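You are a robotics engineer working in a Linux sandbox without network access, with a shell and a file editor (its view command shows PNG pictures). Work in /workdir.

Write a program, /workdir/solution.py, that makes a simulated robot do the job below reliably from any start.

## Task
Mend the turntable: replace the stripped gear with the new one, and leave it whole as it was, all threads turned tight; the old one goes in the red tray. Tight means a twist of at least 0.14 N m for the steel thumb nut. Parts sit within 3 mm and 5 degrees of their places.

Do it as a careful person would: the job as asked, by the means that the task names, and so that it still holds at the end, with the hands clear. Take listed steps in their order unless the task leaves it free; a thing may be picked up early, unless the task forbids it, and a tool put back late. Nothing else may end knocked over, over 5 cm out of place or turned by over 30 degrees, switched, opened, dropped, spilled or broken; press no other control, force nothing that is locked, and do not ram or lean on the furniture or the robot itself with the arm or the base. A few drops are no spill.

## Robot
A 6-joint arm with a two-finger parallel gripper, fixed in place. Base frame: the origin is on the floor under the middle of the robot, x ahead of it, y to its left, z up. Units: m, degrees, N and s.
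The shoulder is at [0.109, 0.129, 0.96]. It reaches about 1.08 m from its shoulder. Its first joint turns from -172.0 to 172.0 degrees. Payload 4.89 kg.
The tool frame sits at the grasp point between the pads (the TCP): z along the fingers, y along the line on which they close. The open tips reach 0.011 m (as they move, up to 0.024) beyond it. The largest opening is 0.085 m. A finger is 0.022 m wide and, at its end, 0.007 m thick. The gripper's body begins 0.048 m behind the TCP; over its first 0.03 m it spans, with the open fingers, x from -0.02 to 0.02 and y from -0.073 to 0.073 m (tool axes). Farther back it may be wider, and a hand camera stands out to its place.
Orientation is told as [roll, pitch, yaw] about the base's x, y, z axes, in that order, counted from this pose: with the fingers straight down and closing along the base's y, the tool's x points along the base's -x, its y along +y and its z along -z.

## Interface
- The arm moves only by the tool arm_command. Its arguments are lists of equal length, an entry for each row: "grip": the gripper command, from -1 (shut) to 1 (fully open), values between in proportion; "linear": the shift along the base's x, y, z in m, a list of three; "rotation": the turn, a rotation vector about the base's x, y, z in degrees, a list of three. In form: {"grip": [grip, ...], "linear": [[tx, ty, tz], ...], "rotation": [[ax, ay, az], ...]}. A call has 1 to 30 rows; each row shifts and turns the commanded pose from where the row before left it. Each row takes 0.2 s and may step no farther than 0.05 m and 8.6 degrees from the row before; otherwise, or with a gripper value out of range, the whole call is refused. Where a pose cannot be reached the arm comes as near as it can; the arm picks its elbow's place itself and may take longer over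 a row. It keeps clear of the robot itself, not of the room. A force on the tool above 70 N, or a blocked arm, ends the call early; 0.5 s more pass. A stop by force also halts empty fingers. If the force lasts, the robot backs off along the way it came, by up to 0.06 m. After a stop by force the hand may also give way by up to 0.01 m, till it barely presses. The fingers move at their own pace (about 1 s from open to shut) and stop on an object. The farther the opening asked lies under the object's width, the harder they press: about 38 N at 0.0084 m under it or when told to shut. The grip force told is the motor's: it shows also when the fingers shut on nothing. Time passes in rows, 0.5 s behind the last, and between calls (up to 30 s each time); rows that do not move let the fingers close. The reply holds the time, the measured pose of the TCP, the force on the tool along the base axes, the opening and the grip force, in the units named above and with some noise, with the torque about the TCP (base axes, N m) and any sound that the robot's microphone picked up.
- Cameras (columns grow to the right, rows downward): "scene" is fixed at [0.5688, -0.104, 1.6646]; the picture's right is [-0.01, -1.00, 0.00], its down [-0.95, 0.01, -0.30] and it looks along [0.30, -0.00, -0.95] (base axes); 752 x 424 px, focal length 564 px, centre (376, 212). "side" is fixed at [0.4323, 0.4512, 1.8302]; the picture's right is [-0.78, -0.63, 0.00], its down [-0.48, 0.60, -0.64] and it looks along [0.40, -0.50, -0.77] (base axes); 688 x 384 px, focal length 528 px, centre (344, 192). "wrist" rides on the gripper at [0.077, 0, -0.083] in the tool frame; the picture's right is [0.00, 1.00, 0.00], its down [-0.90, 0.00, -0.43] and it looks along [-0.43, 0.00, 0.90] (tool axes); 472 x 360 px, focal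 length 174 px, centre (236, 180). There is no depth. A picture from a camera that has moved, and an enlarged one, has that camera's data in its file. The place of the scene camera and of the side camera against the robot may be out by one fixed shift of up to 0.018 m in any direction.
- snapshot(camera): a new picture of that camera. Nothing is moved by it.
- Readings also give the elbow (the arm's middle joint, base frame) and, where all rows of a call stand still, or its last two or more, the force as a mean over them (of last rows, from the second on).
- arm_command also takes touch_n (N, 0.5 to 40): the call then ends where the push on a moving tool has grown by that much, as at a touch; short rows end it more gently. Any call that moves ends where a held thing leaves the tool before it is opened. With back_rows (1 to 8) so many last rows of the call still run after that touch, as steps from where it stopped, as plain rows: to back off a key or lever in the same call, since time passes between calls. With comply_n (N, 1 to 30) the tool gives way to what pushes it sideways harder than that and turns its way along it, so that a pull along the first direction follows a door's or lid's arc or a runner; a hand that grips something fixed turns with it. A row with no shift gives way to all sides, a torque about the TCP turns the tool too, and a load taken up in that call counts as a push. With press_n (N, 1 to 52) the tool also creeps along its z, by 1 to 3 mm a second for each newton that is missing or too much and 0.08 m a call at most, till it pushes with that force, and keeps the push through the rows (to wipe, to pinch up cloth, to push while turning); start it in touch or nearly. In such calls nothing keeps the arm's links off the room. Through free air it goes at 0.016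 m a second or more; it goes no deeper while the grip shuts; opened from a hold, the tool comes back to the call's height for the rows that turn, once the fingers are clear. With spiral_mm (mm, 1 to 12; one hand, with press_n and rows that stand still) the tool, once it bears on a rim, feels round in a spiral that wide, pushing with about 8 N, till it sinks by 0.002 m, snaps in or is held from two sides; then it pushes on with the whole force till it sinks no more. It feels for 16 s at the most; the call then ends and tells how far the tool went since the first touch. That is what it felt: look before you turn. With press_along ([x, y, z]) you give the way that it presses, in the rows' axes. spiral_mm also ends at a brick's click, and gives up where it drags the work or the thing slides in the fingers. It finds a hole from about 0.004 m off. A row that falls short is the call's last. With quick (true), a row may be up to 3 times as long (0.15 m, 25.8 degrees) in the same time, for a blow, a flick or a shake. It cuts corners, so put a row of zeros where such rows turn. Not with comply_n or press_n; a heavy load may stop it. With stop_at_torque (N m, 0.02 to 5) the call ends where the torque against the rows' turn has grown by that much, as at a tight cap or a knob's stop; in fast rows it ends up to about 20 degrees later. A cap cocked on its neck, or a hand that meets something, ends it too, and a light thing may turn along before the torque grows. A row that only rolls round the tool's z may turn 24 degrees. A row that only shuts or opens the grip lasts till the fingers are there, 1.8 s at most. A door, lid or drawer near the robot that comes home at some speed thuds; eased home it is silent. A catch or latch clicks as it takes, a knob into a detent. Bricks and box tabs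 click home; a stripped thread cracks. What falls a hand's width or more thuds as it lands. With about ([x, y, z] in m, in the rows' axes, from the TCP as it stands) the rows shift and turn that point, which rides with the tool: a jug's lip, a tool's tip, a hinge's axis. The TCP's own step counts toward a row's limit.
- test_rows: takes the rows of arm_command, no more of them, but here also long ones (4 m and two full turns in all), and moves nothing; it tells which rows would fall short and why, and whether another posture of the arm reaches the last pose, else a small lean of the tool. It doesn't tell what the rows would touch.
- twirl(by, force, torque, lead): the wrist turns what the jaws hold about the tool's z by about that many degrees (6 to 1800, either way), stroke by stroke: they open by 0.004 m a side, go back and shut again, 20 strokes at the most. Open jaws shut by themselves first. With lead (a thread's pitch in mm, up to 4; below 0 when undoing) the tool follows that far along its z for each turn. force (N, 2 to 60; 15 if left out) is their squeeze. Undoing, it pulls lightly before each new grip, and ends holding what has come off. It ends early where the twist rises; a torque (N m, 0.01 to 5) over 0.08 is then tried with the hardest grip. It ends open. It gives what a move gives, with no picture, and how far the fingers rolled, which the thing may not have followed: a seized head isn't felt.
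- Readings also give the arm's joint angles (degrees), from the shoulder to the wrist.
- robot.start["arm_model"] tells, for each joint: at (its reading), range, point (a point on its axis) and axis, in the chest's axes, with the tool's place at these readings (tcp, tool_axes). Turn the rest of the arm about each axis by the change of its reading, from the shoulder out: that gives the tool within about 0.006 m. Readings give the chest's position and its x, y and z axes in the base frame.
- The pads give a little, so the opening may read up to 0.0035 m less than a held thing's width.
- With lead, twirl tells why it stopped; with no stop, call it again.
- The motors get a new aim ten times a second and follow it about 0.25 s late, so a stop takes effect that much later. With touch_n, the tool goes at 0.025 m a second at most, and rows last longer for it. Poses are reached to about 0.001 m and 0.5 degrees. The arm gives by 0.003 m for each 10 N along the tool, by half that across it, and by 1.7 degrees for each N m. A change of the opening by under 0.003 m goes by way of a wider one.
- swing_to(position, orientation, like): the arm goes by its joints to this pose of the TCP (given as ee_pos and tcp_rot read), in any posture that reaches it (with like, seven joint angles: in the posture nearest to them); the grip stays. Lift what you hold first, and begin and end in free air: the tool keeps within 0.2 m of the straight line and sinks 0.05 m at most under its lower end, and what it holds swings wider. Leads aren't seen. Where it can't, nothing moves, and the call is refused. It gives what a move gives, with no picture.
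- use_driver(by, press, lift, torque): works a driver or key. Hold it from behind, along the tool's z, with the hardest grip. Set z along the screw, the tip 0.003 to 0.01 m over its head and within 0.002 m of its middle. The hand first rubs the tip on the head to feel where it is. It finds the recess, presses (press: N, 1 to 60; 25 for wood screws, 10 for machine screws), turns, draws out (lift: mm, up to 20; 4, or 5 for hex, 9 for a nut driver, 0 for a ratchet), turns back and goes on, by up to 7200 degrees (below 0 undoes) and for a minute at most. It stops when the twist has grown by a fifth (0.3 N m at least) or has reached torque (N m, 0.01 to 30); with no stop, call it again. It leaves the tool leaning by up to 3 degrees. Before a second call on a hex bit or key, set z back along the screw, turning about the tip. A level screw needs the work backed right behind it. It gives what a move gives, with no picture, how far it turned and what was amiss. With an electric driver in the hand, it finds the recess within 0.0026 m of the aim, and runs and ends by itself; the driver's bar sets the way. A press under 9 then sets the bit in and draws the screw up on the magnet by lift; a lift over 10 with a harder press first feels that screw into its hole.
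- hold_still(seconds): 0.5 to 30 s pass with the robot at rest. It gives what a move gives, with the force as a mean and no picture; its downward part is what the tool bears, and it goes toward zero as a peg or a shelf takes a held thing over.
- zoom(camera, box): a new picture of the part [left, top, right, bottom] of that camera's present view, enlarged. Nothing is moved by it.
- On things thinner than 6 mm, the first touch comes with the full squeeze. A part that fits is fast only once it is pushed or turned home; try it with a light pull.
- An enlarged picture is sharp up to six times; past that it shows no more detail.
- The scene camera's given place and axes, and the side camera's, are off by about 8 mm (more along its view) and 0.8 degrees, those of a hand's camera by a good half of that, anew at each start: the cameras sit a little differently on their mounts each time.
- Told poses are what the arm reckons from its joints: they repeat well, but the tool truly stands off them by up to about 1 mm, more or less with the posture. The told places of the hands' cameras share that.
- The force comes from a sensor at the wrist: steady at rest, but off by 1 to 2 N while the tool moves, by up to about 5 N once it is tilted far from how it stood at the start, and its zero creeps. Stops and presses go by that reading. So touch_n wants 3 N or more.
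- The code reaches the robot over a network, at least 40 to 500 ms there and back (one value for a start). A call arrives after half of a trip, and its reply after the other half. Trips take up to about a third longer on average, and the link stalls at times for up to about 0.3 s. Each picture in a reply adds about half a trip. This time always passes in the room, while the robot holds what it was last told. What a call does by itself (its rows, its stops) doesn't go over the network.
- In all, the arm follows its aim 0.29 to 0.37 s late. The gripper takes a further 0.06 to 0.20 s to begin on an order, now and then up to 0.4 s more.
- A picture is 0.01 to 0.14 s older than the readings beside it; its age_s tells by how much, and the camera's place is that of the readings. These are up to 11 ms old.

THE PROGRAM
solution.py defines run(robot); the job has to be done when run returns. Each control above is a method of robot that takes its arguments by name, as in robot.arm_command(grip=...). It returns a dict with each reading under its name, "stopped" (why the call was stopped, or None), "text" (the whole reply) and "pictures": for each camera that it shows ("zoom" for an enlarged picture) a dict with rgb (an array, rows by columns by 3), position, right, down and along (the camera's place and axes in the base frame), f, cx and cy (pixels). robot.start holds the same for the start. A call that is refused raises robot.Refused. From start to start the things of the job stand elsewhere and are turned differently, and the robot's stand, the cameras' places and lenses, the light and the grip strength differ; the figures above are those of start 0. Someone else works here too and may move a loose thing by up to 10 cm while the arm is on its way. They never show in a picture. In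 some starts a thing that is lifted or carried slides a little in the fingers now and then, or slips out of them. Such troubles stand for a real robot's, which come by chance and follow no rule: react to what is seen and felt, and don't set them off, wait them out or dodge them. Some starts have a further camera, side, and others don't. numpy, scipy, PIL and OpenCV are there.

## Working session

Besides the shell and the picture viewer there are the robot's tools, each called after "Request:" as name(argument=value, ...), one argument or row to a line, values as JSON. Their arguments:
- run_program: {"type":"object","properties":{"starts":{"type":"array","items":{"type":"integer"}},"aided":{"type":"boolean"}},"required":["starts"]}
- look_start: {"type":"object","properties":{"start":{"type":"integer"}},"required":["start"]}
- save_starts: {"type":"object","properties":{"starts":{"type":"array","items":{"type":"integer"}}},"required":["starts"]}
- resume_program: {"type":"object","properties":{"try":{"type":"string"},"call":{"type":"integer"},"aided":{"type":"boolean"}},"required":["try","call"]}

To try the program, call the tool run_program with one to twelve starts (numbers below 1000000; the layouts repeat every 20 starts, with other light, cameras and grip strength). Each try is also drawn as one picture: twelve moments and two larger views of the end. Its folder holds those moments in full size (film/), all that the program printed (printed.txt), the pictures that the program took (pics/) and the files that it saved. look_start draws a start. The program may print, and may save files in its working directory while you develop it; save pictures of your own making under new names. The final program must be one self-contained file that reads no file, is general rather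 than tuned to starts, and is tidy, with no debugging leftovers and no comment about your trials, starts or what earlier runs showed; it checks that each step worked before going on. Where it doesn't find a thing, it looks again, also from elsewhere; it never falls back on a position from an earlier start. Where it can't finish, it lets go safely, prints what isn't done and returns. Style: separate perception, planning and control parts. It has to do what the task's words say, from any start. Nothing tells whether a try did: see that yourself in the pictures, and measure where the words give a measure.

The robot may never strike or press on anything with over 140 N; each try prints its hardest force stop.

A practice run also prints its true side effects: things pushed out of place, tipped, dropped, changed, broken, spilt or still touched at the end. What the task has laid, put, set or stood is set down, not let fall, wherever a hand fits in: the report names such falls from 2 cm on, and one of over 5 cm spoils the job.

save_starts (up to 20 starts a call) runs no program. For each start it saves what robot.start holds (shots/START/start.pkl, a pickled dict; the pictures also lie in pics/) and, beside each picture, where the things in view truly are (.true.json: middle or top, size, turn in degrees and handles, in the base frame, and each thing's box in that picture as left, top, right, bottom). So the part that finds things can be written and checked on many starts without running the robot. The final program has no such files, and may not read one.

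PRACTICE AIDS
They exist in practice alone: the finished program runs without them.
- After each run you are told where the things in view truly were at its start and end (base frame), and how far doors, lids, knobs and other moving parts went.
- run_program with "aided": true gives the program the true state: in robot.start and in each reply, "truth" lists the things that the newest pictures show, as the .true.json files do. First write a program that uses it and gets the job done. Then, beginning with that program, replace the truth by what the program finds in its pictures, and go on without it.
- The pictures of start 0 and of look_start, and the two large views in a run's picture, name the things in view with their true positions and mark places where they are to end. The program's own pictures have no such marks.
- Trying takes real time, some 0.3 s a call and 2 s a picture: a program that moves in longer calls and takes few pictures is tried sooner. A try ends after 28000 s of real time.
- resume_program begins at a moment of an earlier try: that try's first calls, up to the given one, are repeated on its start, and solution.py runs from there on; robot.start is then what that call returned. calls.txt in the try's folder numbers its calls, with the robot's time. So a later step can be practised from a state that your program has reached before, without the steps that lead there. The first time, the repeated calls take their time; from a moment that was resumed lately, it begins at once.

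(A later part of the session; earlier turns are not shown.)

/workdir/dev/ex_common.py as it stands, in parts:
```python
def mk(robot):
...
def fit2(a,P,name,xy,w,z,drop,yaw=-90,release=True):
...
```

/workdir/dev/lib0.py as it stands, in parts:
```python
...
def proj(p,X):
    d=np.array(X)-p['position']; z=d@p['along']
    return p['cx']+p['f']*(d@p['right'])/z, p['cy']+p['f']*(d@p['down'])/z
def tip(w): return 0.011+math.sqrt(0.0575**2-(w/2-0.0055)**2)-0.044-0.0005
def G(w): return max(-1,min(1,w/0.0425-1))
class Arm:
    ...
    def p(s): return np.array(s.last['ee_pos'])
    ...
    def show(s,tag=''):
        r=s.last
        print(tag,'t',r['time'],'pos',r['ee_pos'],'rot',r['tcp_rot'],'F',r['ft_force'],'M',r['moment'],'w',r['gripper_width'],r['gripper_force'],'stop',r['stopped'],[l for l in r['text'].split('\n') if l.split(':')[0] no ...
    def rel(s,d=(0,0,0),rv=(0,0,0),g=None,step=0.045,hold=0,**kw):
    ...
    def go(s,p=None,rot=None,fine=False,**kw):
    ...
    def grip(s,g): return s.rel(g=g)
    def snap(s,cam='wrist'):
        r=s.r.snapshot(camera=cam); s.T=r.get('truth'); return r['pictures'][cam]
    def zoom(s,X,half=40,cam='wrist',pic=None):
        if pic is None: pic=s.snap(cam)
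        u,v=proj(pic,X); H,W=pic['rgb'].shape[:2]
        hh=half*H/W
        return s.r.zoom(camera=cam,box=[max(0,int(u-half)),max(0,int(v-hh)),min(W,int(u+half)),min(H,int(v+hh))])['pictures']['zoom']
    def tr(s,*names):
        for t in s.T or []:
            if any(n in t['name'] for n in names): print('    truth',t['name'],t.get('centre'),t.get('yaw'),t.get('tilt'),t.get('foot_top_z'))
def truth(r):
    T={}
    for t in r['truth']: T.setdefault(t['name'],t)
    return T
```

```bash
cd /workdir; cat > /tmp/pr.py <<'EOF'
import sys,re
for l in open(sys.argv[1]):
    l=l.rstrip()
    l=re.sub(r'stop stopped in row \d+: the force on the tool changed.*','TOUCH',l)
    l=l.replace('stop None','').replace('mean force: ','')
    print(l[:int(sys.argv[2]) if len(sys.argv)>2 else 330])
EOF
python3 /tmp/pr.py runs/008_start0/printed.txt ; tail -3 runs/008_start0/calls.txt
```

```text
above t 591.5 pos [0.958, -0.2924, 0.8543] rot [0.0, -18.3, -18.0] F [1.2, 0.8, 0.0] M [-0.12, 0.11, -0.01] w 0.0403 0.1  []
gripped t 597.6 pos [0.9582, -0.2928, 0.7927] rot [-0.2, -17.6, -17.6] F [1.0, 0.0, 0.4] M [-0.04, 0.11, 0.01] w 0.012 37.9  ['[0.95, 0.22, 0.06]']
lift t 600.6 pos [0.9582, -0.2926, 0.8682] rot [-0.2, -17.6, -17.6] F [1.0, 0.4, -0.9] M [-0.08, 0.06, -0.01] w 0.012 38.0  ['[0.75, 0.25, -0.61]']
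    truth new gear [0.962, -0.294, 0.846] 49.0 0 [0.815, 0.877]
put t 610.5 pos [0.7616, 0.2012, 0.7927] rot [0.2, -17.6, -17.8] F [0.7, 0.3, 0.6] M [-0.07, 0.02, 0.04] w 0.012 37.7 TOUCH
    truth new gear [0.765, 0.2, 0.771] 49.0 0 [0.74, 0.802]
new gripped t 625.9 pos [0.765, 0.1995, 0.7617] rot [0.1, 0.2, -90.2] F [0.0, 0.5, -0.2] M [-0.12, 0.0, 0.02] w 0.0527 36.4  ['[-0.05, 0.54, -0.08]']
pull t 627.9 pos [0.765, 0.1994, 0.7649] rot [0.1, 0.2, -90.2] F [-0.1, 0.2, -0.7] M [-0.06, -0.05, 0.03] w 0.0527 36.9  ['[0.14, 0.35, -0.83]']
lifted t 631.0 pos [0.7647, 0.1995, 0.8404] rot [0.1, 0.2, -90.2] F [0.6, 0.5, -1.4] M [-0.08, 0.05, 0.04] w 0.0527 37.1  ['[0.59, 0.64, -1.16]']
    truth new gear [0.765, 0.2, 0.85] 49.0 0 [0.819, 0.881]
above t 639.5 pos [0.8396, -0.0434, 0.8032] rot [0.1, -0.2, -90.1] F [0.1, 0.2, -0.6] M [-0.07, 0.0, 0.05] w 0.0527 36.8  []
fit t 643.6 pos [0.8404, -0.0427, 0.7737] rot [0.1, 0.0, -90.1] F [0.7, 0.8, 0.6] M [-0.03, 0.02, 0.04] w 0.0527 36.9 TOUCH
   left 0.0006719699596557938
    truth new gear [0.84, -0.042, 0.783] 49.0 0 [0.752, 0.814]
    truth new gear [0.84, -0.042, 0.783] 49.0 0 [0.752, 0.814]
black gripped t 658.0 pos [0.9405, 0.0091, 0.7719] rot [-0.3, 0.0, -89.6] F [-0.4, 0.7, -0.4] M [-0.14, -0.06, 0.05] w 0.0428 37.7  ['[-0.2, 0.52, -0.18]']
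pull t 660.0 pos [0.9406, 0.0092, 0.7757] rot [-0.3, 0.0, -89.6] F [0.2, 0.4, -0.7] M [-0.08, 0.02, 0.03] w 0.0428 37.0  ['[0.23, 0.57, -0.66]']
lifted t 662.9 pos [0.9406, 0.0091, 0.8402] rot [-0.3, 0.0, -89.6] F [0.4, 0.6, -0.2] M [-0.11, 0.02, 0.03] w 0.0428 37.4  ['[0.17, 0.51, -0.14]']
    truth black step gear [0.94, 0.009, 0.823] -90.0 0 [0.809, 0.837]
    truth black switch cap [0.97, 0.225, 0.748] -90.0 0 [0.74, 0.756]
    truth black switch cap [0.91, 0.225, 0.748] -90.0 0 [0.74, 0.756]
above t 668.8 pos [0.8401, -0.077, 0.8231] rot [0.3, -0.3, -90.0] F [0.1, 0.5, -0.2] M [-0.1, 0.01, 0.04] w 0.0428 37.6  []
fit t 670.6 pos [0.8402, -0.0762, 0.8184] rot [0.3, -0.3, -90.0] F [0.1, 1.1, -0.5] M [-0.08, 0.03, 0.04] w 0.0428 37.4 TOUCH
   left 0.034670931566791796
spiral t 681.7 pos [0.8404, -0.076, 0.784] rot [0.0, -0.8, -90.1] F [0.3, 0.5, 0.1] M [-0.1, 0.13, 0.02] w 0.0428 36.8 stop stopped in row 3: it sank and bears again, or is held from two sides; the commanded pose is now the measured one ['[-0.99, 3.1, 4.77]', 'the tool went since the first touch: [0.0003, 0.0006, 0.0]', 'stopped
   left 0.00027093156679180996
fit t 682.9 pos [0.8404, -0.076, 0.784] rot [0.1, -0.8, -90.1] F [1.1, 0.6, -0.2] M [-0.09, 0.11, 0.02] w 0.0428 36.9 TOUCH
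   left 0.00027093156679180996
    truth black step gear [0.84, -0.076, 0.766] -91.0 1 [0.752, 0.781]
    truth black switch cap [0.91, 0.225, 0.748] -90.0 0 [0.74, 0.756]
    truth black switch cap [0.97, 0.225, 0.748] -90.0 0 [0.74, 0.756]
    truth black step gear [0.84, -0.076, 0.766] -91.0 0 [0.752, 0.78]
    truth black switch cap [0.91, 0.225, 0.748] -90.0 0 [0.74, 0.756]
    truth black switch cap [0.97, 0.225, 0.748] -90.0 0 [0.74, 0.756]
brass gripped t 697.0 pos [0.9399, -0.059, 0.7729] rot [0.0, -0.4, -89.8] F [0.2, 0.3, 0.0] M [-0.13, 0.01, 0.01] w 0.0349 37.8  ['[0.12, 0.4, -0.28]']
pull t 699.0 pos [0.94, -0.0588, 0.7766] rot [0.0, -0.4, -89.8] F [-0.1, 0.7, -1.4] M [-0.13, -0.03, 0.01] w 0.0349 38.2  ['[0.27, 0.7, -1.32]']
lifted t 702.0 pos [0.9402, -0.0588, 0.8416] rot [0.0, -0.4, -89.8] F [0.6, 0.8, -1.1] M [-0.15, 0.04, 0.03] w 0.0349 37.8  ['[0.47, 0.83, -1.01]']
    truth brass step gear [0.94, -0.059, 0.819] -90.0 0 [0.809, 0.829]
above t 707.7 pos [0.8396, -0.1062, 0.8249] rot [0.0, 0.1, -90.2] F [0.6, 1.3, -1.0] M [-0.18, 0.07, 0.02] w 0.0349 37.6  []
fit t 710.5 pos [0.84, -0.1051, 0.8088] rot [0.0, 0.1, -90.2] F [1.0, 1.6, -1.5] M [-0.16, 0.0, 0.04] w 0.0349 37.9 TOUCH
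   left 0.015066113419042404
spiral t 718.6 pos [0.8404, -0.1044, 0.7936] rot [-0.2, -0.6, -90.4] F [-0.5, -0.1, 0.6] M [-0.04, 0.0, 0.03] w 0.0349 37.9 stop stopped in row 3: it sank and bears again, or is held from two sides; the commanded pose is now the measured one ['[0.3, 2.87, 5.73]', 'the tool went since the first touch: [0.0005, 0.0006, 0.0]', 'sto
   left -0.00013388658095758732
fit t 720.0 pos [0.8404, -0.1045, 0.7936] rot [-0.2, -0.6, -90.4] F [0.6, 0.5, 0.4] M [-0.08, 0.0, 0.03] w 0.0349 38.1 TOUCH
   left -0.00013388658095758732
    truth brass step gear [0.84, -0.105, 0.771] -91.0 0 [0.761, 0.781]
    truth brass step gear [0.84, -0.105, 0.771] -91.0 0 [0.761, 0.78]
plate gripped t 734.2 pos [0.7453, -0.1494, 0.7607] rot [0.2, 0.2, -90.3] F [0.1, 0.6, -0.1] M [-0.09, 0.01, 0.05] w 0.0561 37.5  ['[0.04, 0.62, 0.32]']
pull t 736.2 pos [0.7453, -0.1493, 0.7633] rot [0.2, 0.2, -90.3] F [0.4, 0.7, -1.6] M [-0.12, 0.04, 0.03] w 0.0561 37.6  ['[0.26, 0.85, -1.84]']
lifted t 739.5 pos [0.7451, -0.149, 0.8489] rot [0.2, 0.2, -90.3] F [0.5, 0.9, -2.7] M [-0.13, 0.04, 0.03] w 0.0561 37.4  ['[0.36, 0.81, -2.59]']
    truth aluminium bearing plate [0.745, -0.15, 0.832] -90.0 0 [0.828, 0.836]
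above t 745.2 pos [0.8403, -0.0809, 0.8387] rot [0.1, -0.2, -90.3] F [0.5, 0.3, -2.3] M [-0.08, 0.05, 0.05] w 0.0561 37.9  []
fit t 748.1 pos [0.8399, -0.0806, 0.8216] rot [0.2, 0.0, -90.3] F [0.6, 0.3, 0.3] M [-0.06, 0.03, 0.03] w 0.0561 37.0 TOUCH
   left 0.019184973778708092
spiral t 753.6 pos [0.8399, -0.0784, 0.8027] rot [0.0, -1.6, -90.8] F [0.8, 1.1, 0.6] M [-0.08, -0.01, 0.07] w 0.0561 37.1 stop stopped in row 3: it sank and bears again, or is held from two sides; the commanded pose is now the measured one ['[0.35, 1.21, 3.49]', 'the tool went since the first touch: [0.0003, 0.0024, -0.019]', '
   left 0.0002849737787080642
fit t 755.0 pos [0.8399, -0.0784, 0.8027] rot [0.0, -1.6, -90.8] F [0.8, 0.6, 0.5] M [-0.12, 0.03, 0.05] w 0.0561 37.3 TOUCH
   left 0.0002849737787080642
    truth aluminium bearing plate [0.84, -0.08, 0.786] -90.0 0 [0.782, 0.79]
    truth aluminium bearing plate [0.84, -0.08, 0.786] -90.0 0 [0.782, 0.79]
nut gripped t 768.8 pos [0.7502, 0.0393, 0.7652] rot [-0.3, 0.2, -90.1] F [1.0, 0.7, 0.1] M [-0.12, 0.1, 0.05] w 0.0221 37.2  ['[0.61, 0.64, 0.05]']
pull t 770.8 pos [0.7501, 0.0394, 0.7693] rot [-0.3, 0.2, -90.1] F [0.4, 0.5, -0.6] M [-0.09, 0.05, 0.01] w 0.0221 37.7  ['[0.4, 0.71, -0.83]']
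lifted t 773.9 pos [0.7497, 0.0389, 0.8444] rot [-0.3, 0.2, -90.1] F [0.1, 0.7, -0.5] M [-0.12, -0.02, 0.05] w 0.0221 38.4  ['[0.08, 0.66, -0.52]']
    truth steel thumb nut [0.75, 0.039, 0.825] -90.0 1 [0.819, 0.831]
    truth steel thumb nut [0.75, -0.01, 0.745] -174.0 0 [0.74, 0.751]
touch t 782.1 pos [0.8398, 0.0126, 0.8214] rot [-0.1, 0.2, -89.7] F [0.1, 0.6, 0.5] M [-0.13, 0.13, 0.05] w 0.0221 38.3 TOUCH
    truth steel thumb nut [0.84, 0.013, 0.801] -89.0 0 [0.796, 0.807]
    truth steel thumb nut [0.75, -0.01, 0.745] -174.0 0 [0.74, 0.751]
457 782.1 s arm_command
458 782.2 s snapshot
459 782.4 s zoom
```

```bash
cd /workdir; cat dev/lib0.py dev/ex_common.py > solution.py; cat >> solution.py <<'EOF'
def run(robot):
    a,P,take,put,fit=mk(robot)
    def roll(deg,dz,g,per=23.9,**kw):
        n=math.ceil(abs(deg)/per)
        ax=np.array([0,0,1.])
        a.last=robot.arm_command(grip=[g]*n,linear=[[0,0,dz/n]]*n,rotation=[(ax*deg/n).tolist()]*n,**kw)
    a.rel([0,0,-0.001])
    j6=a.last['joint angles'][6]
    roll(j6-165,-0.0003,-1); a.show('first'); a.snap(); a.tr('nut')
    a.rel([0,0,0.002],hold=3); a.show('pull'); a.rel([0,0,-0.002])
    for k in range(9):
        a.grip(G(0.030)); roll(330,0,a.g); a.grip(-1); a.show('gripped')
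        roll(-330,-0.00092,-1,stop_at_torque=0.08); a.show('rolled'); print(a.last['joint angles'][6])
        if a.last['stopped']: break
    a.snap(); a.tr('nut'); 
    for k in range(3): a.rel(hold=3); a.show('hold')
    a.grip(G(0.030)); roll(a.last['joint angles'][6]+60,0,a.g); a.show('open')
    a.last=robot.twirl(by=180,force=30,lead=1.0,torque=0.2); a.show('twirl'); a.snap(); a.tr('nut')
    a.rel([0,0,0.04]); roll(a.last['joint angles'][6]-70,0,a.g)
    take('nut',(-0.09,0.07),0.022,0.7415,0.075)
    a.go(P(0,-0.0928,a.p[2]),-90); a.go(P(0,-0.0928,0.805+tip(0.022)),-90,fine=True)
    a.rel([0,0,-0.012],step=0.001,touch_n=4); a.show('touch'); a.snap(); a.tr('nut')
    for k in range(3):
        a.last=robot.twirl(by=1800,force=15,lead=1.0,torque=0.2); a.show('twirl'); a.snap(); a.tr('nut')
        if a.last['stopped']: break
    a.g=G(0.033); a.rel([0,0,0.04]); roll(a.last['joint angles'][6]-70,0,a.g)
    take('motor',(0.125,-0.0805),0.024,0.771,0.06,zs=0.84); fit2(a,P,'motor',(0,-0.05),0.024,0.800+tip(0.024),0.025)
    take('disc',(-0.09,0.19),0.049,0.741,0.08); fit2(a,P,'disc',(0,0.0375),0.049,0.797+tip(0.049),0.022)
    take('deck',(0.001,0.22),0.03,0.7415,0.08); fit2(a,P,'deck',(0,0.0375),0.03,0.8055+tip(0.03),0.014)
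    a.go(P(0,0,0.92),0,g=1)
EOF
```

```text
(no output)
```

Request:
resume_program(
  try="008_start0",
  call=459,
  aided=true,
)

```text
start 0: the program ran to its end; ended at 1141 s after 139 calls; force stops 0; side effects: none; picture: runs/009_start0/film.png
truly, at the start (base frame, m): new gear middle [0.962, -0.294, 0.771], turned 49.0 degrees; black step gear middle [0.84, -0.077, 0.766], turned -90.0 degrees; brass step gear middle [0.84, -0.106, 0.771], turned -90.0 degrees; aluminium bearing plate middle [0.84, -0.081, 0.786], turned -90.0 degrees; turntable motor middle [0.84, -0.13, 0.796], turned -90.0 degrees; blue index disc middle [0.84, -0.043, 0.8], turned -90.0 degrees; turntable deck middle [0.84, -0.043, 0.811], turned -90.0 degrees; steel thumb nut middle [0.84, -0.173, 0.795], turned -90.0 degrees; stripped gear middle [0.84, -0.043, 0.783], turned -90.0 degrees; red tray top [0.819, -0.284, 0.744], turned 171.0 degrees; turntable base middle [0.84, -0.08, 0.77], turned -90.0 degrees
truly, at the end (base frame, m): new gear middle [0.84, -0.042, 0.783], turned 49.0 degrees; black step gear middle [0.84, -0.076, 0.766], turned -90.0 degrees; brass step gear middle [0.84, -0.105, 0.771], turned -91.0 degrees; aluminium bearing plate middle [0.84, -0.08, 0.786], turned -90.0 degrees; turntable motor middle [0.84, -0.129, 0.796], turned -90.0 degrees; blue index disc middle [0.84, -0.042, 0.8], turned -90.0 degrees; turntable deck middle [0.84, -0.042, 0.811], turned -90.0 degrees; steel thumb nut middle [0.84, 0.013, 0.797], turned 99.0 degrees; steel thumb nut middle [0.84, -0.172, 0.795], turned 168.0 degrees; stripped gear middle [0.826, -0.286, 0.775], turned -69.0 degrees; red tray top [0.826, -0.287, 0.744], turned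 168.0 degrees; turntable base middle [0.84, -0.079, 0.77], turned -90.0 degrees; wooden motor rest middle [0.965, -0.16, 0.75], turned -90.0 degrees; red tray middle [0.826, -0.287, 0.755], turned 168.0 degrees; turntable leaflet middle [1.107, -0.024, 0.873], turned -90.0 degrees; black switch cap middle [0.91, 0.225, 0.748], turned -90.0 degrees
 0.04] w 0.0491 36.5 stop None ['mean force: [0.33, 0.66, 0.08]']
pull t 1093.0 pos [0.7498, 0.1093, 0.7659] rot [-0.2, 0.0, -90.1] F [0.7, 0.2, -0.6] M [-0.04, 0.08, 0.02] w 0.0491 36.6 stop None ['mean force: [0.61, 0.45, -0.53]']
lifted t 1096.1 pos [0.7498, 0.1094, 0.846] rot [-0.2, 0.0, -90.1] F [0.5, 0.0, -0.7] M [-0.02, 0.04, 0.03] w 0.0491 36.5 stop None ['mean force: [0.45, 0.29, -0.59]']
    truth blue index disc [0.75, 0.11, 0.828] -90.0 0 [0.824, 0.832]
above t 1101.2 pos [0.8401, -0.0425, 0.8396] rot [0.1, 0.1, -90.1] F [0.4, 0.3, 0.0] M [-0.07, 0.03, 0.04] w 0.0491 36.8 stop None []
fit t 1104.9 pos [0.8404, -0.0424, 0.818] rot [0.1, 0.1, -90.1] F [0.2, 0.4, 0.2] M [-0.12, 0.05, 0.02] w 0.0491 36.2 stop stopped in row 13: the force on the tool changed by as much as was asked; the commanded pose now lies on the row's line, as far along as the tool got ["stopped in row 13: the force on the tool changed by as much as was asked; the commanded pose now lies on the row's line, as far along as the tool got"]
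   left 0.0002298424546233191
    truth blue index disc [0.84, -0.042, 0.8] -90.0 0 [0.796, 0.804]
    truth blue index disc [0.84, -0.042, 0.8] -90.0 0 [0.796, 0.804]
deck gripped t 1119.2 pos [0.8409, 0.1401, 0.765] rot [-0.4, -0.4, -90.1] F [0.4, 0.7, -0.2] M [-0.13, 0.06, 0.03] w 0.03 38.2 stop None ['mean force: [0.41, 0.61, -0.35]']
pull t 1121.2 pos [0.8409, 0.1401, 0.7687] rot [-0.4, -0.4, -90.1] F [0.1, 0.6, -0.6] M [-0.11, -0.01, 0.01] w 0.03 37.8 stop None ['mean force: [0.02, 0.54, -0.68]']
lifted t 1124.3 pos [0.8408, 0.1401, 0.849] rot [-0.4, -0.4, -90.1] F [0.2, 0.5, -0.8] M [-0.09, 0.02, 0.01] w 0.03 37.5 stop None ['mean force: [0.32, 0.5, -0.71]']
    truth turntable deck [0.841, 0.14, 0.831] -90.0 0 [0.824, 0.838]
above t 1132.4 pos [0.8393, -0.0429, 0.8423] rot [0.1, 0.0, -89.6] F [1.0, 0.8, -0.6] M [-0.14, 0.11, 0.03] w 0.03 37.5 stop None []
fit t 1135.1 pos [0.8396, -0.0425, 0.8291] rot [0.1, 0.0, -89.6] F [0.4, 0.6, 0.8] M [-0.14, 0.0, 0.03] w 0.03 37.8 stop stopped in row 9: the force on the tool changed by as much as was asked; the commanded pose now lies on the row's line, as far along as the tool got ["stopped in row 9: the force on the tool changed by as much as was asked; the commanded pose now lies on the row's line, as far along as the tool got"]
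   left 0.0003902124849686217
    truth turntable deck [0.84, -0.042, 0.811] -90.0 1 [0.803, 0.818]
    truth turntable deck [0.84, -0.042, 0.811] -90.0 0 [0.804, 0.818]
```

```bash
cd /workdir; python3 /tmp/pr.py runs/009_start0/printed.txt 420 | grep -v "0.75, -0.01, 0.745"; tail -3 runs/009_start0/calls.txt
```

```text
first t 784.9 pos [0.8392, 0.0132, 0.8211] rot [-0.3, 0.1, -173.9] F [-3.8, 2.8, 2.1] M [-0.07, 0.05, 0.06] w 0.0221 38.1  []
    truth steel thumb nut [0.84, 0.013, 0.801] -173.0 0 [0.796, 0.807]
pull t 786.7 pos [0.8392, 0.0132, 0.8211] rot [-0.2, 0.0, -174.0] F [-2.1, 2.5, -1.4] M [-0.12, 0.08, 0.06] w 0.0221 38.0  ['[-2.38, 2.46, -1.42]']
gripped t 795.0 pos [0.8404, 0.0129, 0.8201] rot [-0.1, -0.1, 155.7] F [1.4, 2.5, 0.1] M [-0.02, -0.04, 0.09] w 0.0216 37.8  ['[0.92, 1.92, -0.15]']
rolled t 798.5 pos [0.8403, 0.0132, 0.8192] rot [-0.2, 0.2, -174.2] F [-0.5, 4.1, 1.5] M [-0.19, -0.02, 0.04] w 0.0216 38.0  []
165.3
gripped t 805.2 pos [0.8406, 0.013, 0.8185] rot [0.1, 0.0, 156.1] F [1.7, 2.8, 0.0] M [-0.06, 0.04, -0.01] w 0.0216 38.1  ['[1.19, 1.67, -0.14]']
rolled t 810.8 pos [0.8407, 0.0133, 0.8176] rot [0.0, 0.1, -174.3] F [0.2, 4.0, -0.2] M [-0.16, 0.04, 0.04] w 0.0216 37.8  []
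165.4
gripped t 817.1 pos [0.8408, 0.0129, 0.8173] rot [0.1, 0.1, 156.1] F [0.8, 1.7, -0.2] M [-0.06, -0.04, 0.05] w 0.0221 37.6  ['[0.58, 1.11, 0.0]']
rolled t 820.6 pos [0.841, 0.0131, 0.8163] rot [-0.1, 0.3, -174.2] F [0.6, 3.1, 0.6] M [-0.11, 0.08, 0.06] w 0.0221 37.9  []
165.2
gripped t 827.4 pos [0.8409, 0.0128, 0.8165] rot [0.0, 0.3, 156.0] F [1.5, 2.2, 0.0] M [-0.11, 0.05, 0.05] w 0.0216 37.6  ['[0.98, 1.49, -0.16]']
rolled t 831.3 pos [0.841, 0.0134, 0.8155] rot [-0.1, 0.2, -174.0] F [0.9, 2.6, 2.6] M [-0.16, -0.1, 0.05] w 0.0216 37.7  []
165.0
gripped t 837.4 pos [0.8404, 0.0129, 0.815] rot [0.1, 0.2, 155.8] F [2.0, 3.0, 0.3] M [-0.09, 0.08, -0.01] w 0.0216 38.5  ['[1.5, 2.06, 0.16]']
rolled t 838.6 pos [0.8402, 0.0128, 0.8151] rot [0.0, 0.1, 127.7] F [0.8, 1.9, 0.4] M [-0.19, 0.11, 0.03] w 0.0216 37.6 stop stopped in row 3: the torque grew by the amount asked; the commanded pose is now the measured one ['stopped in row 3: the torque grew by the amount asked; the commanded pose is now the measured one']
-136.6
    truth steel thumb nut [0.84, 0.013, 0.797] -82.0 0 [0.792, 0.803]
hold t 840.3 pos [0.8402, 0.0128, 0.8151] rot [0.0, 0.1, 128.5] F [0.6, 0.9, 0.0] M [-0.11, 0.08, 0.04] w 0.0216 38.3  ['[0.48, 0.98, 0.0]']
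hold t 841.8 pos [0.8402, 0.0128, 0.8151] rot [0.0, 0.1, 128.5] F [0.6, 0.9, -0.1] M [-0.1, 0.07, 0.04] w 0.0216 38.1  ['[0.55, 0.82, 0.06]']
hold t 843.4 pos [0.8402, 0.0128, 0.8151] rot [0.0, 0.1, 128.5] F [0.6, 1.2, -0.1] M [-0.14, 0.07, 0.05] w 0.0216 37.9  ['[0.52, 0.88, -0.05]']
open t 846.7 pos [0.8402, 0.0128, 0.8152] rot [-0.1, 0.0, 51.2] F [0.4, 0.8, 0.0] M [-0.14, 0.04, 0.04] w 0.0304 0.0  []
twirl t 857.3 pos [0.8399, 0.0131, 0.8147] rot [0.0, 0.0, -128.9] F [0.3, 0.2, 0.1] M [-0.05, 0.01, 0.03] w 0.0323 0.0  ['[0.15, 0.59, -0.32]', 'fingers rolled: 180.0', 'strokes: 2']
    truth steel thumb nut [0.84, 0.013, 0.797] 99.0 0 [0.791, 0.802]
nut gripped t 871.3 pos [0.7496, -0.0092, 0.7652] rot [0.0, 0.1, -90.0] F [0.4, 0.8, -0.4] M [-0.15, 0.06, 0.04] w 0.0216 38.0  ['[0.43, 0.64, -0.45]']
pull t 873.3 pos [0.7494, -0.0092, 0.7687] rot [0.0, 0.1, -90.0] F [0.8, 1.1, -0.5] M [-0.18, 0.05, 0.03] w 0.0216 38.2  ['[0.49, 1.01, -0.48]']
lifted t 876.4 pos [0.7492, -0.0096, 0.8441] rot [0.0, 0.1, -90.0] F [0.3, 0.8, -1.1] M [-0.13, 0.03, 0.03] w 0.0216 37.8  ['[0.45, 0.83, -0.89]']
    truth steel thumb nut [0.84, 0.013, 0.797] 99.0 0 [0.791, 0.802]
    truth steel thumb nut [0.749, -0.01, 0.824] -173.0 1 [0.819, 0.83]
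touch t 886.6 pos [0.8401, -0.1715, 0.8214] rot [-0.1, 0.1, -90.0] F [0.4, 1.5, -0.4] M [-0.11, 0.09, 0.07] w 0.0216 38.3 TOUCH
    truth steel thumb nut [0.84, 0.013, 0.797] 99.0 0 [0.791, 0.802]
    truth steel thumb nut [0.84, -0.172, 0.801] -173.0 0 [0.796, 0.807]
twirl t 949.4 pos [0.8399, -0.1721, 0.8193] rot [0.2, -0.5, -170.0] F [0.6, 0.6, 0.0] M [-0.09, 0.08, 0.05] w 0.0328 0.1  ['[0.5, 0.62, 0.16]', 'fingers rolled: 980.0', 'strokes: 6']
    truth steel thumb nut [0.84, 0.013, 0.797] 99.0 0 [0.791, 0.802]
    truth steel thumb nut [0.84, -0.172, 0.799] -71.0 0 [0.793, 0.804]
twirl t 1012.2 pos [0.8408, -0.172, 0.8174] rot [-0.7, -0.9, -169.6] F [0.0, 0.8, 0.0] M [-0.15, -0.01, 0.04] w 0.0323 0.2  ['[0.34, 0.55, -0.29]', 'fingers rolled: 900.0', 'strokes: 6']
    truth steel thumb nut [0.84, 0.013, 0.797] 99.0 0 [0.791, 0.802]
    truth steel thumb nut [0.84, -0.172, 0.796] 111.0 0 [0.791, 0.802]
twirl t 1048.9 pos [0.8406, -0.1724, 0.8163] rot [-0.7, 0.6, -59.6] F [0.3, 0.3, -0.1] M [-0.06, 0.03, 0.02] w 0.0328 0.0 stop the twist at the wrist rose to the torque asked for ['[0.23, 0.45, -0.25]', 'fingers rolled: 303.0', 'strokes: 4', 'stopped: the twist at the wrist rose to the torque asked for']
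    truth steel thumb nut [0.84, 0.013, 0.797] 99.0 0 [0.791, 0.802]
    truth steel thumb nut [0.84, -0.172, 0.795] 168.0 0 [0.79, 0.801]
motor gripped t 1064.2 pos [0.9649, -0.161, 0.795] rot [-0.3, 0.0, -90.3] F [0.6, 0.3, 0.6] M [-0.03, 0.07, 0.01] w 0.0239 37.7  ['[0.44, 0.58, 0.45]']
pull t 1066.2 pos [0.9649, -0.161, 0.798] rot [-0.3, 0.0, -90.3] F [0.4, 0.2, -0.9] M [-0.06, 0.05, 0.01] w 0.0239 38.1  ['[0.46, 0.14, -0.86]']
lifted t 1068.5 pos [0.9618, -0.1606, 0.8507] rot [0.0, 0.0, -90.3] F [0.8, 0.8, -1.2] M [-0.13, 0.1, 0.01] w 0.0239 37.6  ['out of reach, approached as far as the arm can: row 8 (row 8: joint 3 at its end (1 is at the shoulder); short by 0.008 m and 0.0 degrees)']
    truth turntable motor [0.962, -0.16, 0.823] -90.0 0 [0.798, 0.848]
    truth wooden motor rest [0.965, -0.16, 0.75] -90.0 0 [0.74, 0.761]
above t 1073.6 pos [0.8401, -0.1301, 0.8487] rot [0.1, -0.2, -90.1] F [0.5, 0.3, -0.7] M [-0.05, 0.05, 0.02] w 0.0239 37.4  []
fit t 1077.4 pos [0.8396, -0.1303, 0.8237] rot [0.0, 0.1, -90.1] F [0.6, -0.7, 0.7] M [-0.13, 0.02, 0.03] w 0.0239 38.8 TOUCH
   left 6.857257165715502e-05
    truth turntable motor [0.84, -0.129, 0.796] -90.0 0 [0.771, 0.821]
    truth wooden motor rest [0.965, -0.16, 0.75] -90.0 0 [0.74, 0.761]
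    truth turntable motor [0.84, -0.129, 0.796] -90.0 0 [0.771, 0.821]
    truth wooden motor rest [0.965, -0.16, 0.75] -90.0 0 [0.74, 0.761]
disc gripped t 1091.0 pos [0.7499, 0.1094, 0.7621] rot [-0.2, 0.0, -90.1] F [0.2, 0.5, 0.0] M [-0.11, -0.01, 0.04] w 0.0491 36.5  ['[0.33, 0.66, 0.08]']
pull t 1093.0 pos [0.7498, 0.1093, 0.7659] rot [-0.2, 0.0, -90.1] F [0.7, 0.2, -0.6] M [-0.04, 0.08, 0.02] w 0.0491 36.6  ['[0.61, 0.45, -0.53]']
lifted t 1096.1 pos [0.7498, 0.1094, 0.846] rot [-0.2, 0.0, -90.1] F [0.5, 0.0, -0.7] M [-0.02, 0.04, 0.03] w 0.0491 36.5  ['[0.45, 0.29, -0.59]']
    truth blue index disc [0.75, 0.11, 0.828] -90.0 0 [0.824, 0.832]
above t 1101.2 pos [0.8401, -0.0425, 0.8396] rot [0.1, 0.1, -90.1] F [0.4, 0.3, 0.0] M [-0.07, 0.03, 0.04] w 0.0491 36.8  []
fit t 1104.9 pos [0.8404, -0.0424, 0.818] rot [0.1, 0.1, -90.1] F [0.2, 0.4, 0.2] M [-0.12, 0.05, 0.02] w 0.0491 36.2 TOUCH
   left 0.0002298424546233191
    truth blue index disc [0.84, -0.042, 0.8] -90.0 0 [0.796, 0.804]
    truth blue index disc [0.84, -0.042, 0.8] -90.0 0 [0.796, 0.804]
deck gripped t 1119.2 pos [0.8409, 0.1401, 0.765] rot [-0.4, -0.4, -90.1] F [0.4, 0.7, -0.2] M [-0.13, 0.06, 0.03] w 0.03 38.2  ['[0.41, 0.61, -0.35]']
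pull t 1121.2 pos [0.8409, 0.1401, 0.7687] rot [-0.4, -0.4, -90.1] F [0.1, 0.6, -0.6] M [-0.11, -0.01, 0.01] w 0.03 37.8  ['[0.02, 0.54, -0.68]']
lifted t 1124.3 pos [0.8408, 0.1401, 0.849] rot [-0.4, -0.4, -90.1] F [0.2, 0.5, -0.8] M [-0.09, 0.02, 0.01] w 0.03 37.5  ['[0.32, 0.5, -0.71]']
    truth turntable deck [0.841, 0.14, 0.831] -90.0 0 [0.824, 0.838]
above t 1132.4 pos [0.8393, -0.0429, 0.8423] rot [0.1, 0.0, -89.6] F [1.0, 0.8, -0.6] M [-0.14, 0.11, 0.03] w 0.03 37.5  []
fit t 1135.1 pos [0.8396, -0.0425, 0.8291] rot [0.1, 0.0, -89.6] F [0.4, 0.6, 0.8] M [-0.14, 0.0, 0.03] w 0.03 37.8 TOUCH
   left 0.0003902124849686217
    truth turntable deck [0.84, -0.042, 0.811] -90.0 1 [0.803, 0.818]
    truth turntable deck [0.84, -0.042, 0.811] -90.0 0 [0.804, 0.818]
596 1137.8 s snapshot
597 1137.9 s zoom
598 1140.9 s arm_command
```

```bash
cd /workdir; cat dev/lib0.py > solution.py; cat >> solution.py <<'EOF'
def run(robot):
    T=truth(robot.start); a=Arm(robot); t0=time.time()
    c=np.array(T['stripped gear']['centre']); B=np.round((c+[0,-0.037,0])*100)/100; B[2]=0
    P=lambda x,y,z: B+[x,y,z]
    print('B',B,robot.start['arm_model']['point'][:2])
    log=[]
    def rec(tag,pic): log.append((tag,{k:v for k,v in pic.items()},a.last['ee_pos'],a.last['tcp_rot'],a.T))
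    a.go(P(0.04,-0.05,1.0),0,hold=2); rec('survey',a.snap())
    for p,r in [((0.03,0,0.89),[0,0,0]),((0,0.05,0.88),[0,0,90]),((0,0.0,0.87),[0,-20,0]),((0,-0.05,0.88),[0,0,-90]),((0,-0.03,0.93),[0,0,-90]),((-0.03,0,0.89),[0,0,-170])]:
        a.go(P(*p),r,hold=2); pic=a.snap(); rec('full',pic)
        C=np.array([proj(pic,P(x,y,z)) for x in(-.05,.05) for y in (-.118,.118) for z in (.74,.79)])
        lo=np.maximum(C.min(0),0); hi=np.minimum(C.max(0),[472,360])
        rec('zoom',robot.zoom(camera='wrist',box=[int(lo[0]),int(lo[1]),int(hi[0]),int(hi[1])])['pictures']['zoom'])
    pickle.dump(log,open('calib.pkl','wb'))
    def rel(name):
        pic=a.zoom(a.p+[0,0,-0.02],60)
        for t in a.T:
            if name in t['name']: print('    rel',name,np.round((np.array(t['centre'])-a.p)*1000,1),t['yaw'],t['tilt'])
            if t['name']=='new gear' or 'top' in t or 'rest' in t['name']: 
                k=t['name']; v=t.get('centre',t.get('top'))
                if seen.setdefault(k,v)!=v: print('MOVED',k,seen[k],v); seen[k]=v
    seen={k:t.get('centre',t.get('top')) for k,t in T.items()}
    def move(name,xy,w,ztip,xy2,z2):
        a.go([a.p[0],a.p[1],0.87]); a.go(P(*xy,0.87),-90,g=G(w+0.014)); rel(name)
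        a.go(P(*xy,ztip+tip(w)),-90,fine=True)
        a.grip(-1); rel(name)
        if a.last['gripper_width']<0.005: a.show('empty'); return True
        a.go([a.p[0],a.p[1],0.865],step=0.01); rel(name)
        if a.last['stopped']: a.show('lift'); return True
        a.go(P(*xy2,a.p[2]),step=0.03); rel(name)
        if a.last['stopped']: a.show('carry'); return True
        a.go(P(*xy2,z2+tip(w)+0.012)); rel(name)
        if a.last['stopped']: a.show('down'); return True
        a.rel([0,0,-0.016],step=0.002,touch_n=4); print('put',name,round(a.p[2]-z2-tip(w),4))
        a.grip(G(w+0.014))
    a.go(rot=-90)
    move('deck',(0,0.0375),0.03,0.8055,(0,0.2),0.7415) or move('disc',(0,0.0375),0.049,0.797,(-0.09,0.1),0.741) or move('deck',(0,0.2),0.03,0.7415,(-0.09,-0.03),0.7415) or move('disc',(-0.09,0.1),0.049,0.741,(0,0.2),0.741)
    a.go([a.p[0],a.p[1],0.92]); rel('d')
    print('real',time.time()-t0)
EOF
```

```text
(no output)
```

Request:
run_program(
  starts=[0,1,2,3,4,5,6,7,8,9,10,11],
  aided=true,
)

```text
start 0: the program crashed; ended at 104 s after 112 calls; force stops 0; side effects: none; picture: runs/010_start0/film.png
truly, at the start (base frame, m): new gear middle [0.962, -0.294, 0.771], turned 49.0 degrees; black step gear middle [0.84, -0.077, 0.766], turned -90.0 degrees; brass step gear middle [0.84, -0.106, 0.771], turned -90.0 degrees; aluminium bearing plate middle [0.84, -0.081, 0.786], turned -90.0 degrees; turntable motor middle [0.84, -0.13, 0.796], turned -90.0 degrees; blue index disc middle [0.84, -0.043, 0.8], turned -90.0 degrees; turntable deck middle [0.84, -0.043, 0.811], turned -90.0 degrees; steel thumb nut middle [0.84, -0.173, 0.795], turned -90.0 degrees; stripped gear middle [0.84, -0.043, 0.783], turned -90.0 degrees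; red tray top [0.819, -0.284, 0.744], turned 171.0 degrees; turntable base middle [0.84, -0.08, 0.77], turned -90.0 degrees
truly, at the end (base frame, m): new gear middle [0.962, -0.294, 0.771], turned 49.0 degrees; black step gear middle [0.84, -0.077, 0.766], turned -90.0 degrees; brass step gear middle [0.84, -0.106, 0.771], turned -90.0 degrees; aluminium bearing plate middle [0.84, -0.081, 0.786], turned -90.0 degrees; turntable motor middle [0.84, -0.13, 0.796], turned -90.0 degrees; blue index disc middle [0.84, 0.12, 0.744], turned -90.0 degrees; turntable deck middle [0.75, -0.11, 0.747], turned -90.0 degrees; steel thumb nut middle [0.84, 0.012, 0.795], turned -90.0 degrees; steel thumb nut middle [0.84, -0.173, 0.795], turned -90.0 degrees; stripped gear middle [0.84, -0.043, 0.783], turned -90.0 degrees; red tray top [0.819, -0.284, 0.744], turned 171.0 degrees; black switch cap middle [0.91, 0.225, 0.748], turned -90.0 degrees; black switch cap middle [0.97, 0.225, 0.748], turned -90.0 degrees; curve tile middle [0.888, 0.294, 0.751], turned -94.0 degrees; turntable base middle [0.84, -0.08, 0.77], turned -90.0 degrees; blank tile middle [0.971, 0.294, 0.751], turned -88.0 degrees
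B [ 0.84 -0.08  0.  ] [[0.06, 0.0, 0.0], [0.1094, 0.1289, 0.0]]
    rel deck [  0.3  -0.3 -58.2] -90.0 0
    rel deck [  0.2   0.1 -17.6] -90.0 0
    rel deck [ -0.1   0.2 -17.5] -90.0 0
    rel deck [  0.   -0.1 -18.2] -90.0 0
    rel deck [ -0.2  -0.3 -18. ] -90.0 0
put deck -0.0001
    rel disc [  0.2  -0.2 -70.8] -90.0 0
    rel disc [  0.1   0.  -18.5] -90.0 0
    rel disc [  0.2  -0.2 -18.1] -90.0 0
    rel disc [ -0.2  -0.3 -18. ] -90.0 0
    rel disc [ -0.1  -0.3 -18.6] -90.0 0
put disc 0.0006
    rel deck [   0.5    0.9 -123.1] -90.0 0
    rel deck [ -0.4   0.1 -18. ] -90.0 0
    rel deck [  0.   -0.1 -18.8] -90.0 0
    rel deck [  0.5   0.3 -18.2] -90.0 0
    rel deck [ -0.7   0.2 -17.6] -90.0 0
put deck 0.0002
    rel disc [  -0.2   -0.6 -125.7] -90.0 0
    rel disc [  0.2   0.2 -17.8] -90.0 0
    rel disc [  0.4   0.3 -18. ] -90.0 0
    rel disc [ -0.4   0.  -18.1] -90.0 0
    rel disc [ -0.5   0.4 -18.3] -90.0 0
put disc 0.0002
    rel d [-2.000e-01  1.000e-01 -1.764e+02] -90.0 0
    rel d [ -90.2 -229.9 -173.4] -90.0 0
    rel d [  -0.2 -162.9 -137.4] -90.0 0
Traceback (most recent call last):
  File "solution.py", line 92, in run
    a.go([a.p[0],a.p[1],0.92]); rel('d')
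                                ~~~^^^^^
  File "solution.py", line 72, in rel
    if name in t['name']: print('    rel',name,np.round((np.array(t['centre'])-a.p)*1000,1),t['yaw'],t['tilt'])
                                                                  ~^^^^^^^^^^
KeyError: 'centre'

start 1: the program crashed; ended at 109 s after 112 calls; force stops 0; side effects: none; picture: runs/010_start1/film.png
truly, at the start (base frame, m): new gear middle [0.808, -0.049, 0.771], turned 31.0 degrees; black step gear middle [0.69, -0.077, 0.766], turned -90.0 degrees; brass step gear middle [0.69, -0.106, 0.771], turned -90.0 degrees; aluminium bearing plate middle [0.69, -0.081, 0.786], turned -90.0 degrees; turntable motor middle [0.69, -0.13, 0.796], turned -90.0 degrees; blue index disc middle [0.69, -0.043, 0.8], turned -90.0 degrees; turntable deck middle [0.69, -0.043, 0.811], turned -90.0 degrees; steel thumb nut middle [0.69, 0.012, 0.795], turned -90.0 degrees; steel thumb nut middle [0.69, -0.173, 0.795], turned -90.0 degrees; stripped gear middle [0.69, -0.043, 0.783], turned -90.0 degrees; red tray top [0.645, -0.305, 0.744], turned -90.0 degrees; turntable base middle [0.69, -0.08, 0.77], turned -90.0 degrees; wooden motor rest middle [0.815, -0.16, 0.75], turned -90.0 degrees; red tray middle [0.645, -0.305, 0.755], turned -90.0 degrees; black switch cap middle [0.76, 0.225, 0.748], turned -90.0 degrees
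truly, at the end (base frame, m): new gear middle [0.808, -0.049, 0.771], turned 31.0 degrees; black step gear middle [0.69, -0.077, 0.766], turned -90.0 degrees; brass step gear middle [0.69, -0.106, 0.771], turned -90.0 degrees; aluminium bearing plate middle [0.69, -0.08, 0.786], turned -90.0 degrees; turntable motor middle [0.69, -0.13, 0.796], turned -90.0 degrees; blue index disc middle [0.69, 0.12, 0.744], turned -90.0 degrees; turntable deck middle [0.6, -0.109, 0.747], turned -90.0 degrees; steel thumb nut middle [0.69, 0.012, 0.795], turned -90.0 degrees; steel thumb nut middle [0.69, -0.173, 0.795], turned -90.0 degrees; stripped gear middle [0.69, -0.043, 0.783], turned -90.0 degrees; red tray top [0.645, -0.305, 0.744], turned -90.0 degrees; black switch cap middle [0.76, 0.225, 0.748], turned -90.0 degrees; black switch cap middle [0.82, 0.225, 0.748], turned -90.0 degrees; curve tile middle [0.738, 0.294, 0.751], turned -94.0 degrees; turntable base middle [0.69, -0.08, 0.77], turned -90.0 degrees; blank tile middle [0.821, 0.294, 0.751], turned -88.0 degrees
B [ 0.69 -0.08  0.  ] [[0.06, 0.0, 0.0], [0.1069, 0.1298, 0.0]]
    rel deck [  0.2   0.2 -59.4] -90.0 0
    rel deck [ -0.9   0.2 -17.4] -90.0 0
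    rel deck [ -0.6  -0.1 -17.8] -90.0 0
    rel deck [ -0.3  -0.6 -18.5] -90.0 0
    rel deck [ -0.8   0.1 -17.9] -90.0 0
put deck 0.0001
    rel disc [ -0.2   0.2 -70.1] -90.0 0
    rel disc [ -0.4  -0.4 -17.6] -90.0 1
    rel disc [ -0.6  -0.5 -17.6] -90.0 1
    rel disc [  0.1   0.1 -16.5] -90.0 1
    rel disc [ -0.6  -0.6 -17.2] -90.0 1
put disc 0.0003
    rel deck [   0.4    1.1 -123.2] -90.0 0
    rel deck [ -0.4   0.2 -17.6] -90.0 0
    rel deck [  0.1   0.2 -18.3] -90.0 0
    rel deck [ -0.1   0.8 -17.7] -90.0 0
    rel deck [  0.1   0.6 -17.3] -90.0 0
put deck -0.0004
    rel disc [   0.4   -1.  -126.2] -90.0 0
    rel disc [ -0.3   0.5 -18.3] -90.0 0
    rel disc [ -0.4  -0.4 -18.3] -90.0 0
    rel disc [  0.   -0.6 -18.6] -90.0 0
    rel disc [ -0.4   0.1 -18. ] -90.0 0
put disc 0.0004
    rel d [   0.     0.5 -176.2] -90.0 0
    rel d [ -90.  -228.5 -173.2] -90.0 0
    rel d [   0.  -162.5 -137.2] -90.0 0
Traceback (most recent call last):
  File "solution.py", line 92, in run
    a.go([a.p[0],a.p[1],0.92]); rel('d')
                                ~~~^^^^^
  File "solution.py", line 72, in rel
    if name in t['name']: print('    rel',name,np.round((np.array(t['centre'])-a.p)*1000,1),t['yaw'],t['tilt'])
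                                                                  ~^^^^^^^^^^
KeyError: 'centre'

start 2: the program crashed; ended at 96 s after 107 calls; force stops 0; side effects: none; picture: runs/010_start2/film.png
truly, at the start (base frame, m): new gear middle [0.912, -0.289, 0.771], turned 52.0 degrees; black step gear middle [0.84, -0.027, 0.766], turned -90.0 degrees; brass step gear middle [0.84, -0.056, 0.771], turned -90.0 degrees; aluminium bearing plate middle [0.84, -0.031, 0.786], turned -90.0 degrees; turntable motor middle [0.84, -0.08, 0.796], turned -90.0 degrees; blue index disc middle [0.84, 0.007, 0.8], turned -90.0 degrees; turntable deck middle [0.84, 0.007, 0.811], turned -90.0 degrees; steel thumb nut middle [0.84, -0.123, 0.795], turned -90.0 degrees; stripped gear middle [0.84, 0.007, 0.783], turned -90.0 degrees; red tray top [0.795, -0.255, 0.744], turned -90.0 degrees; red tray middle [0.795, -0.255, 0.755], turned -90.0 degrees; brown railcar middle [0.755, -0.402, 0.756], turned -89.0 degrees; purple tank wagon middle [0.703, -0.46, 0.756], turned -93.0 degrees; white goods wagon middle [0.703, -0.517, 0.756], turned -88.0 degrees; green coal wagon middle [0.797, -0.46, 0.751], turned -87.0 degrees
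truly, at the end (base frame, m): new gear middle [0.912, -0.289, 0.771], turned 52.0 degrees; black step gear middle [0.84, -0.027, 0.766], turned -90.0 degrees; brass step gear middle [0.84, -0.056, 0.771], turned -90.0 degrees; aluminium bearing plate middle [0.84, -0.031, 0.786], turned -90.0 degrees; turntable motor middle [0.84, -0.08, 0.796], turned -90.0 degrees; blue index disc middle [0.84, 0.169, 0.744], turned -90.0 degrees; turntable deck middle [0.75, -0.061, 0.747], turned -90.0 degrees; steel thumb nut middle [0.84, 0.062, 0.795], turned -90.0 degrees; steel thumb nut middle [0.84, -0.123, 0.795], turned -90.0 degrees; stripped gear middle [0.84, 0.007, 0.783], turned -90.0 degrees; red tray top [0.795, -0.255, 0.744], turned -90.0 degrees; black switch cap middle [0.91, 0.275, 0.748], turned -90.0 degrees; black switch cap middle [0.97, 0.275, 0.748], turned -90.0 degrees; curve tile middle [0.888, 0.344, 0.751], turned -94.0 degrees; turntable base middle [0.84, -0.03, 0.77], turned -90.0 degrees; blank tile middle [0.971, 0.344, 0.751], turned -88.0 degrees
B [ 0.84 -0.03  0.  ] [[0.06, 0.0, 0.0], [0.1517, 0.1031, 0.0]]
    rel deck [  0.   -0.7 -59.7] -90.0 0
    rel deck [  0.   -0.6 -17.8] -90.0 0
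    rel deck [  0.4  -0.6 -18.6] -90.0 0
    rel deck [  0.8  -0.5 -17.5] -90.0 1
    rel deck [ -0.4  -0.6 -17.4] -90.0 0
put deck 0.0005
    rel disc [  0.   -0.8 -69.9] -90.0 0
    rel disc [ -0.2  -0.6 -17.8] -90.0 0
    rel disc [ -0.1  -0.7 -17.5] -90.0 0
    rel disc [ -0.3  -1.4 -17.6] -90.0 0
    rel disc [ -0.1  -0.7 -17.9] -90.0 0
put disc 0.0
    rel deck [ 1.00e-01 -1.80e+00 -1.23e+02] -90.0 0
    rel deck [ -0.1  -2.1 -17.8] -90.0 0
    rel deck [  0.   -1.6 -18.3] -90.0 0
    rel deck [ -0.2  -1.7 -17.9] -90.0 0
    rel deck [ -0.3  -1.4 -18.3] -90.0 0
put deck 0.0003
    rel disc [   0.    -0.8 -126.5] -90.0 0
    rel disc [ -0.1  -1.2 -17.8] -90.0 0
    rel disc [  0.1  -1.2 -17.9] -90.0 0
    rel disc [ -0.4  -1.1 -17.9] -90.0 0
    rel disc [ -0.6  -1.1 -18. ] -90.0 0
put disc 0.0
    rel d [   0.    -0.7 -175.8] -90.0 0
    rel d [ -90.  -230.7 -172.8] -90.0 0
    rel d [   0.  -162.7 -136.8] -90.0 0
Traceback (most recent call last):
  File "solution.py", line 92, in run
    a.go([a.p[0],a.p[1],0.92]); rel('d')
                                ~~~^^^^^
  File "solution.py", line 72, in rel
    if name in t['name']: print('    rel',name,np.round((np.array(t['centre'])-a.p)*1000,1),t['yaw'],t['tilt'])
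                                                                  ~^^^^^^^^^^
KeyError: 'centre'

start 3: the program crashed; ended at 104 s after 107 calls; force stops 0; side effects: none; picture: runs/010_start3/film.png
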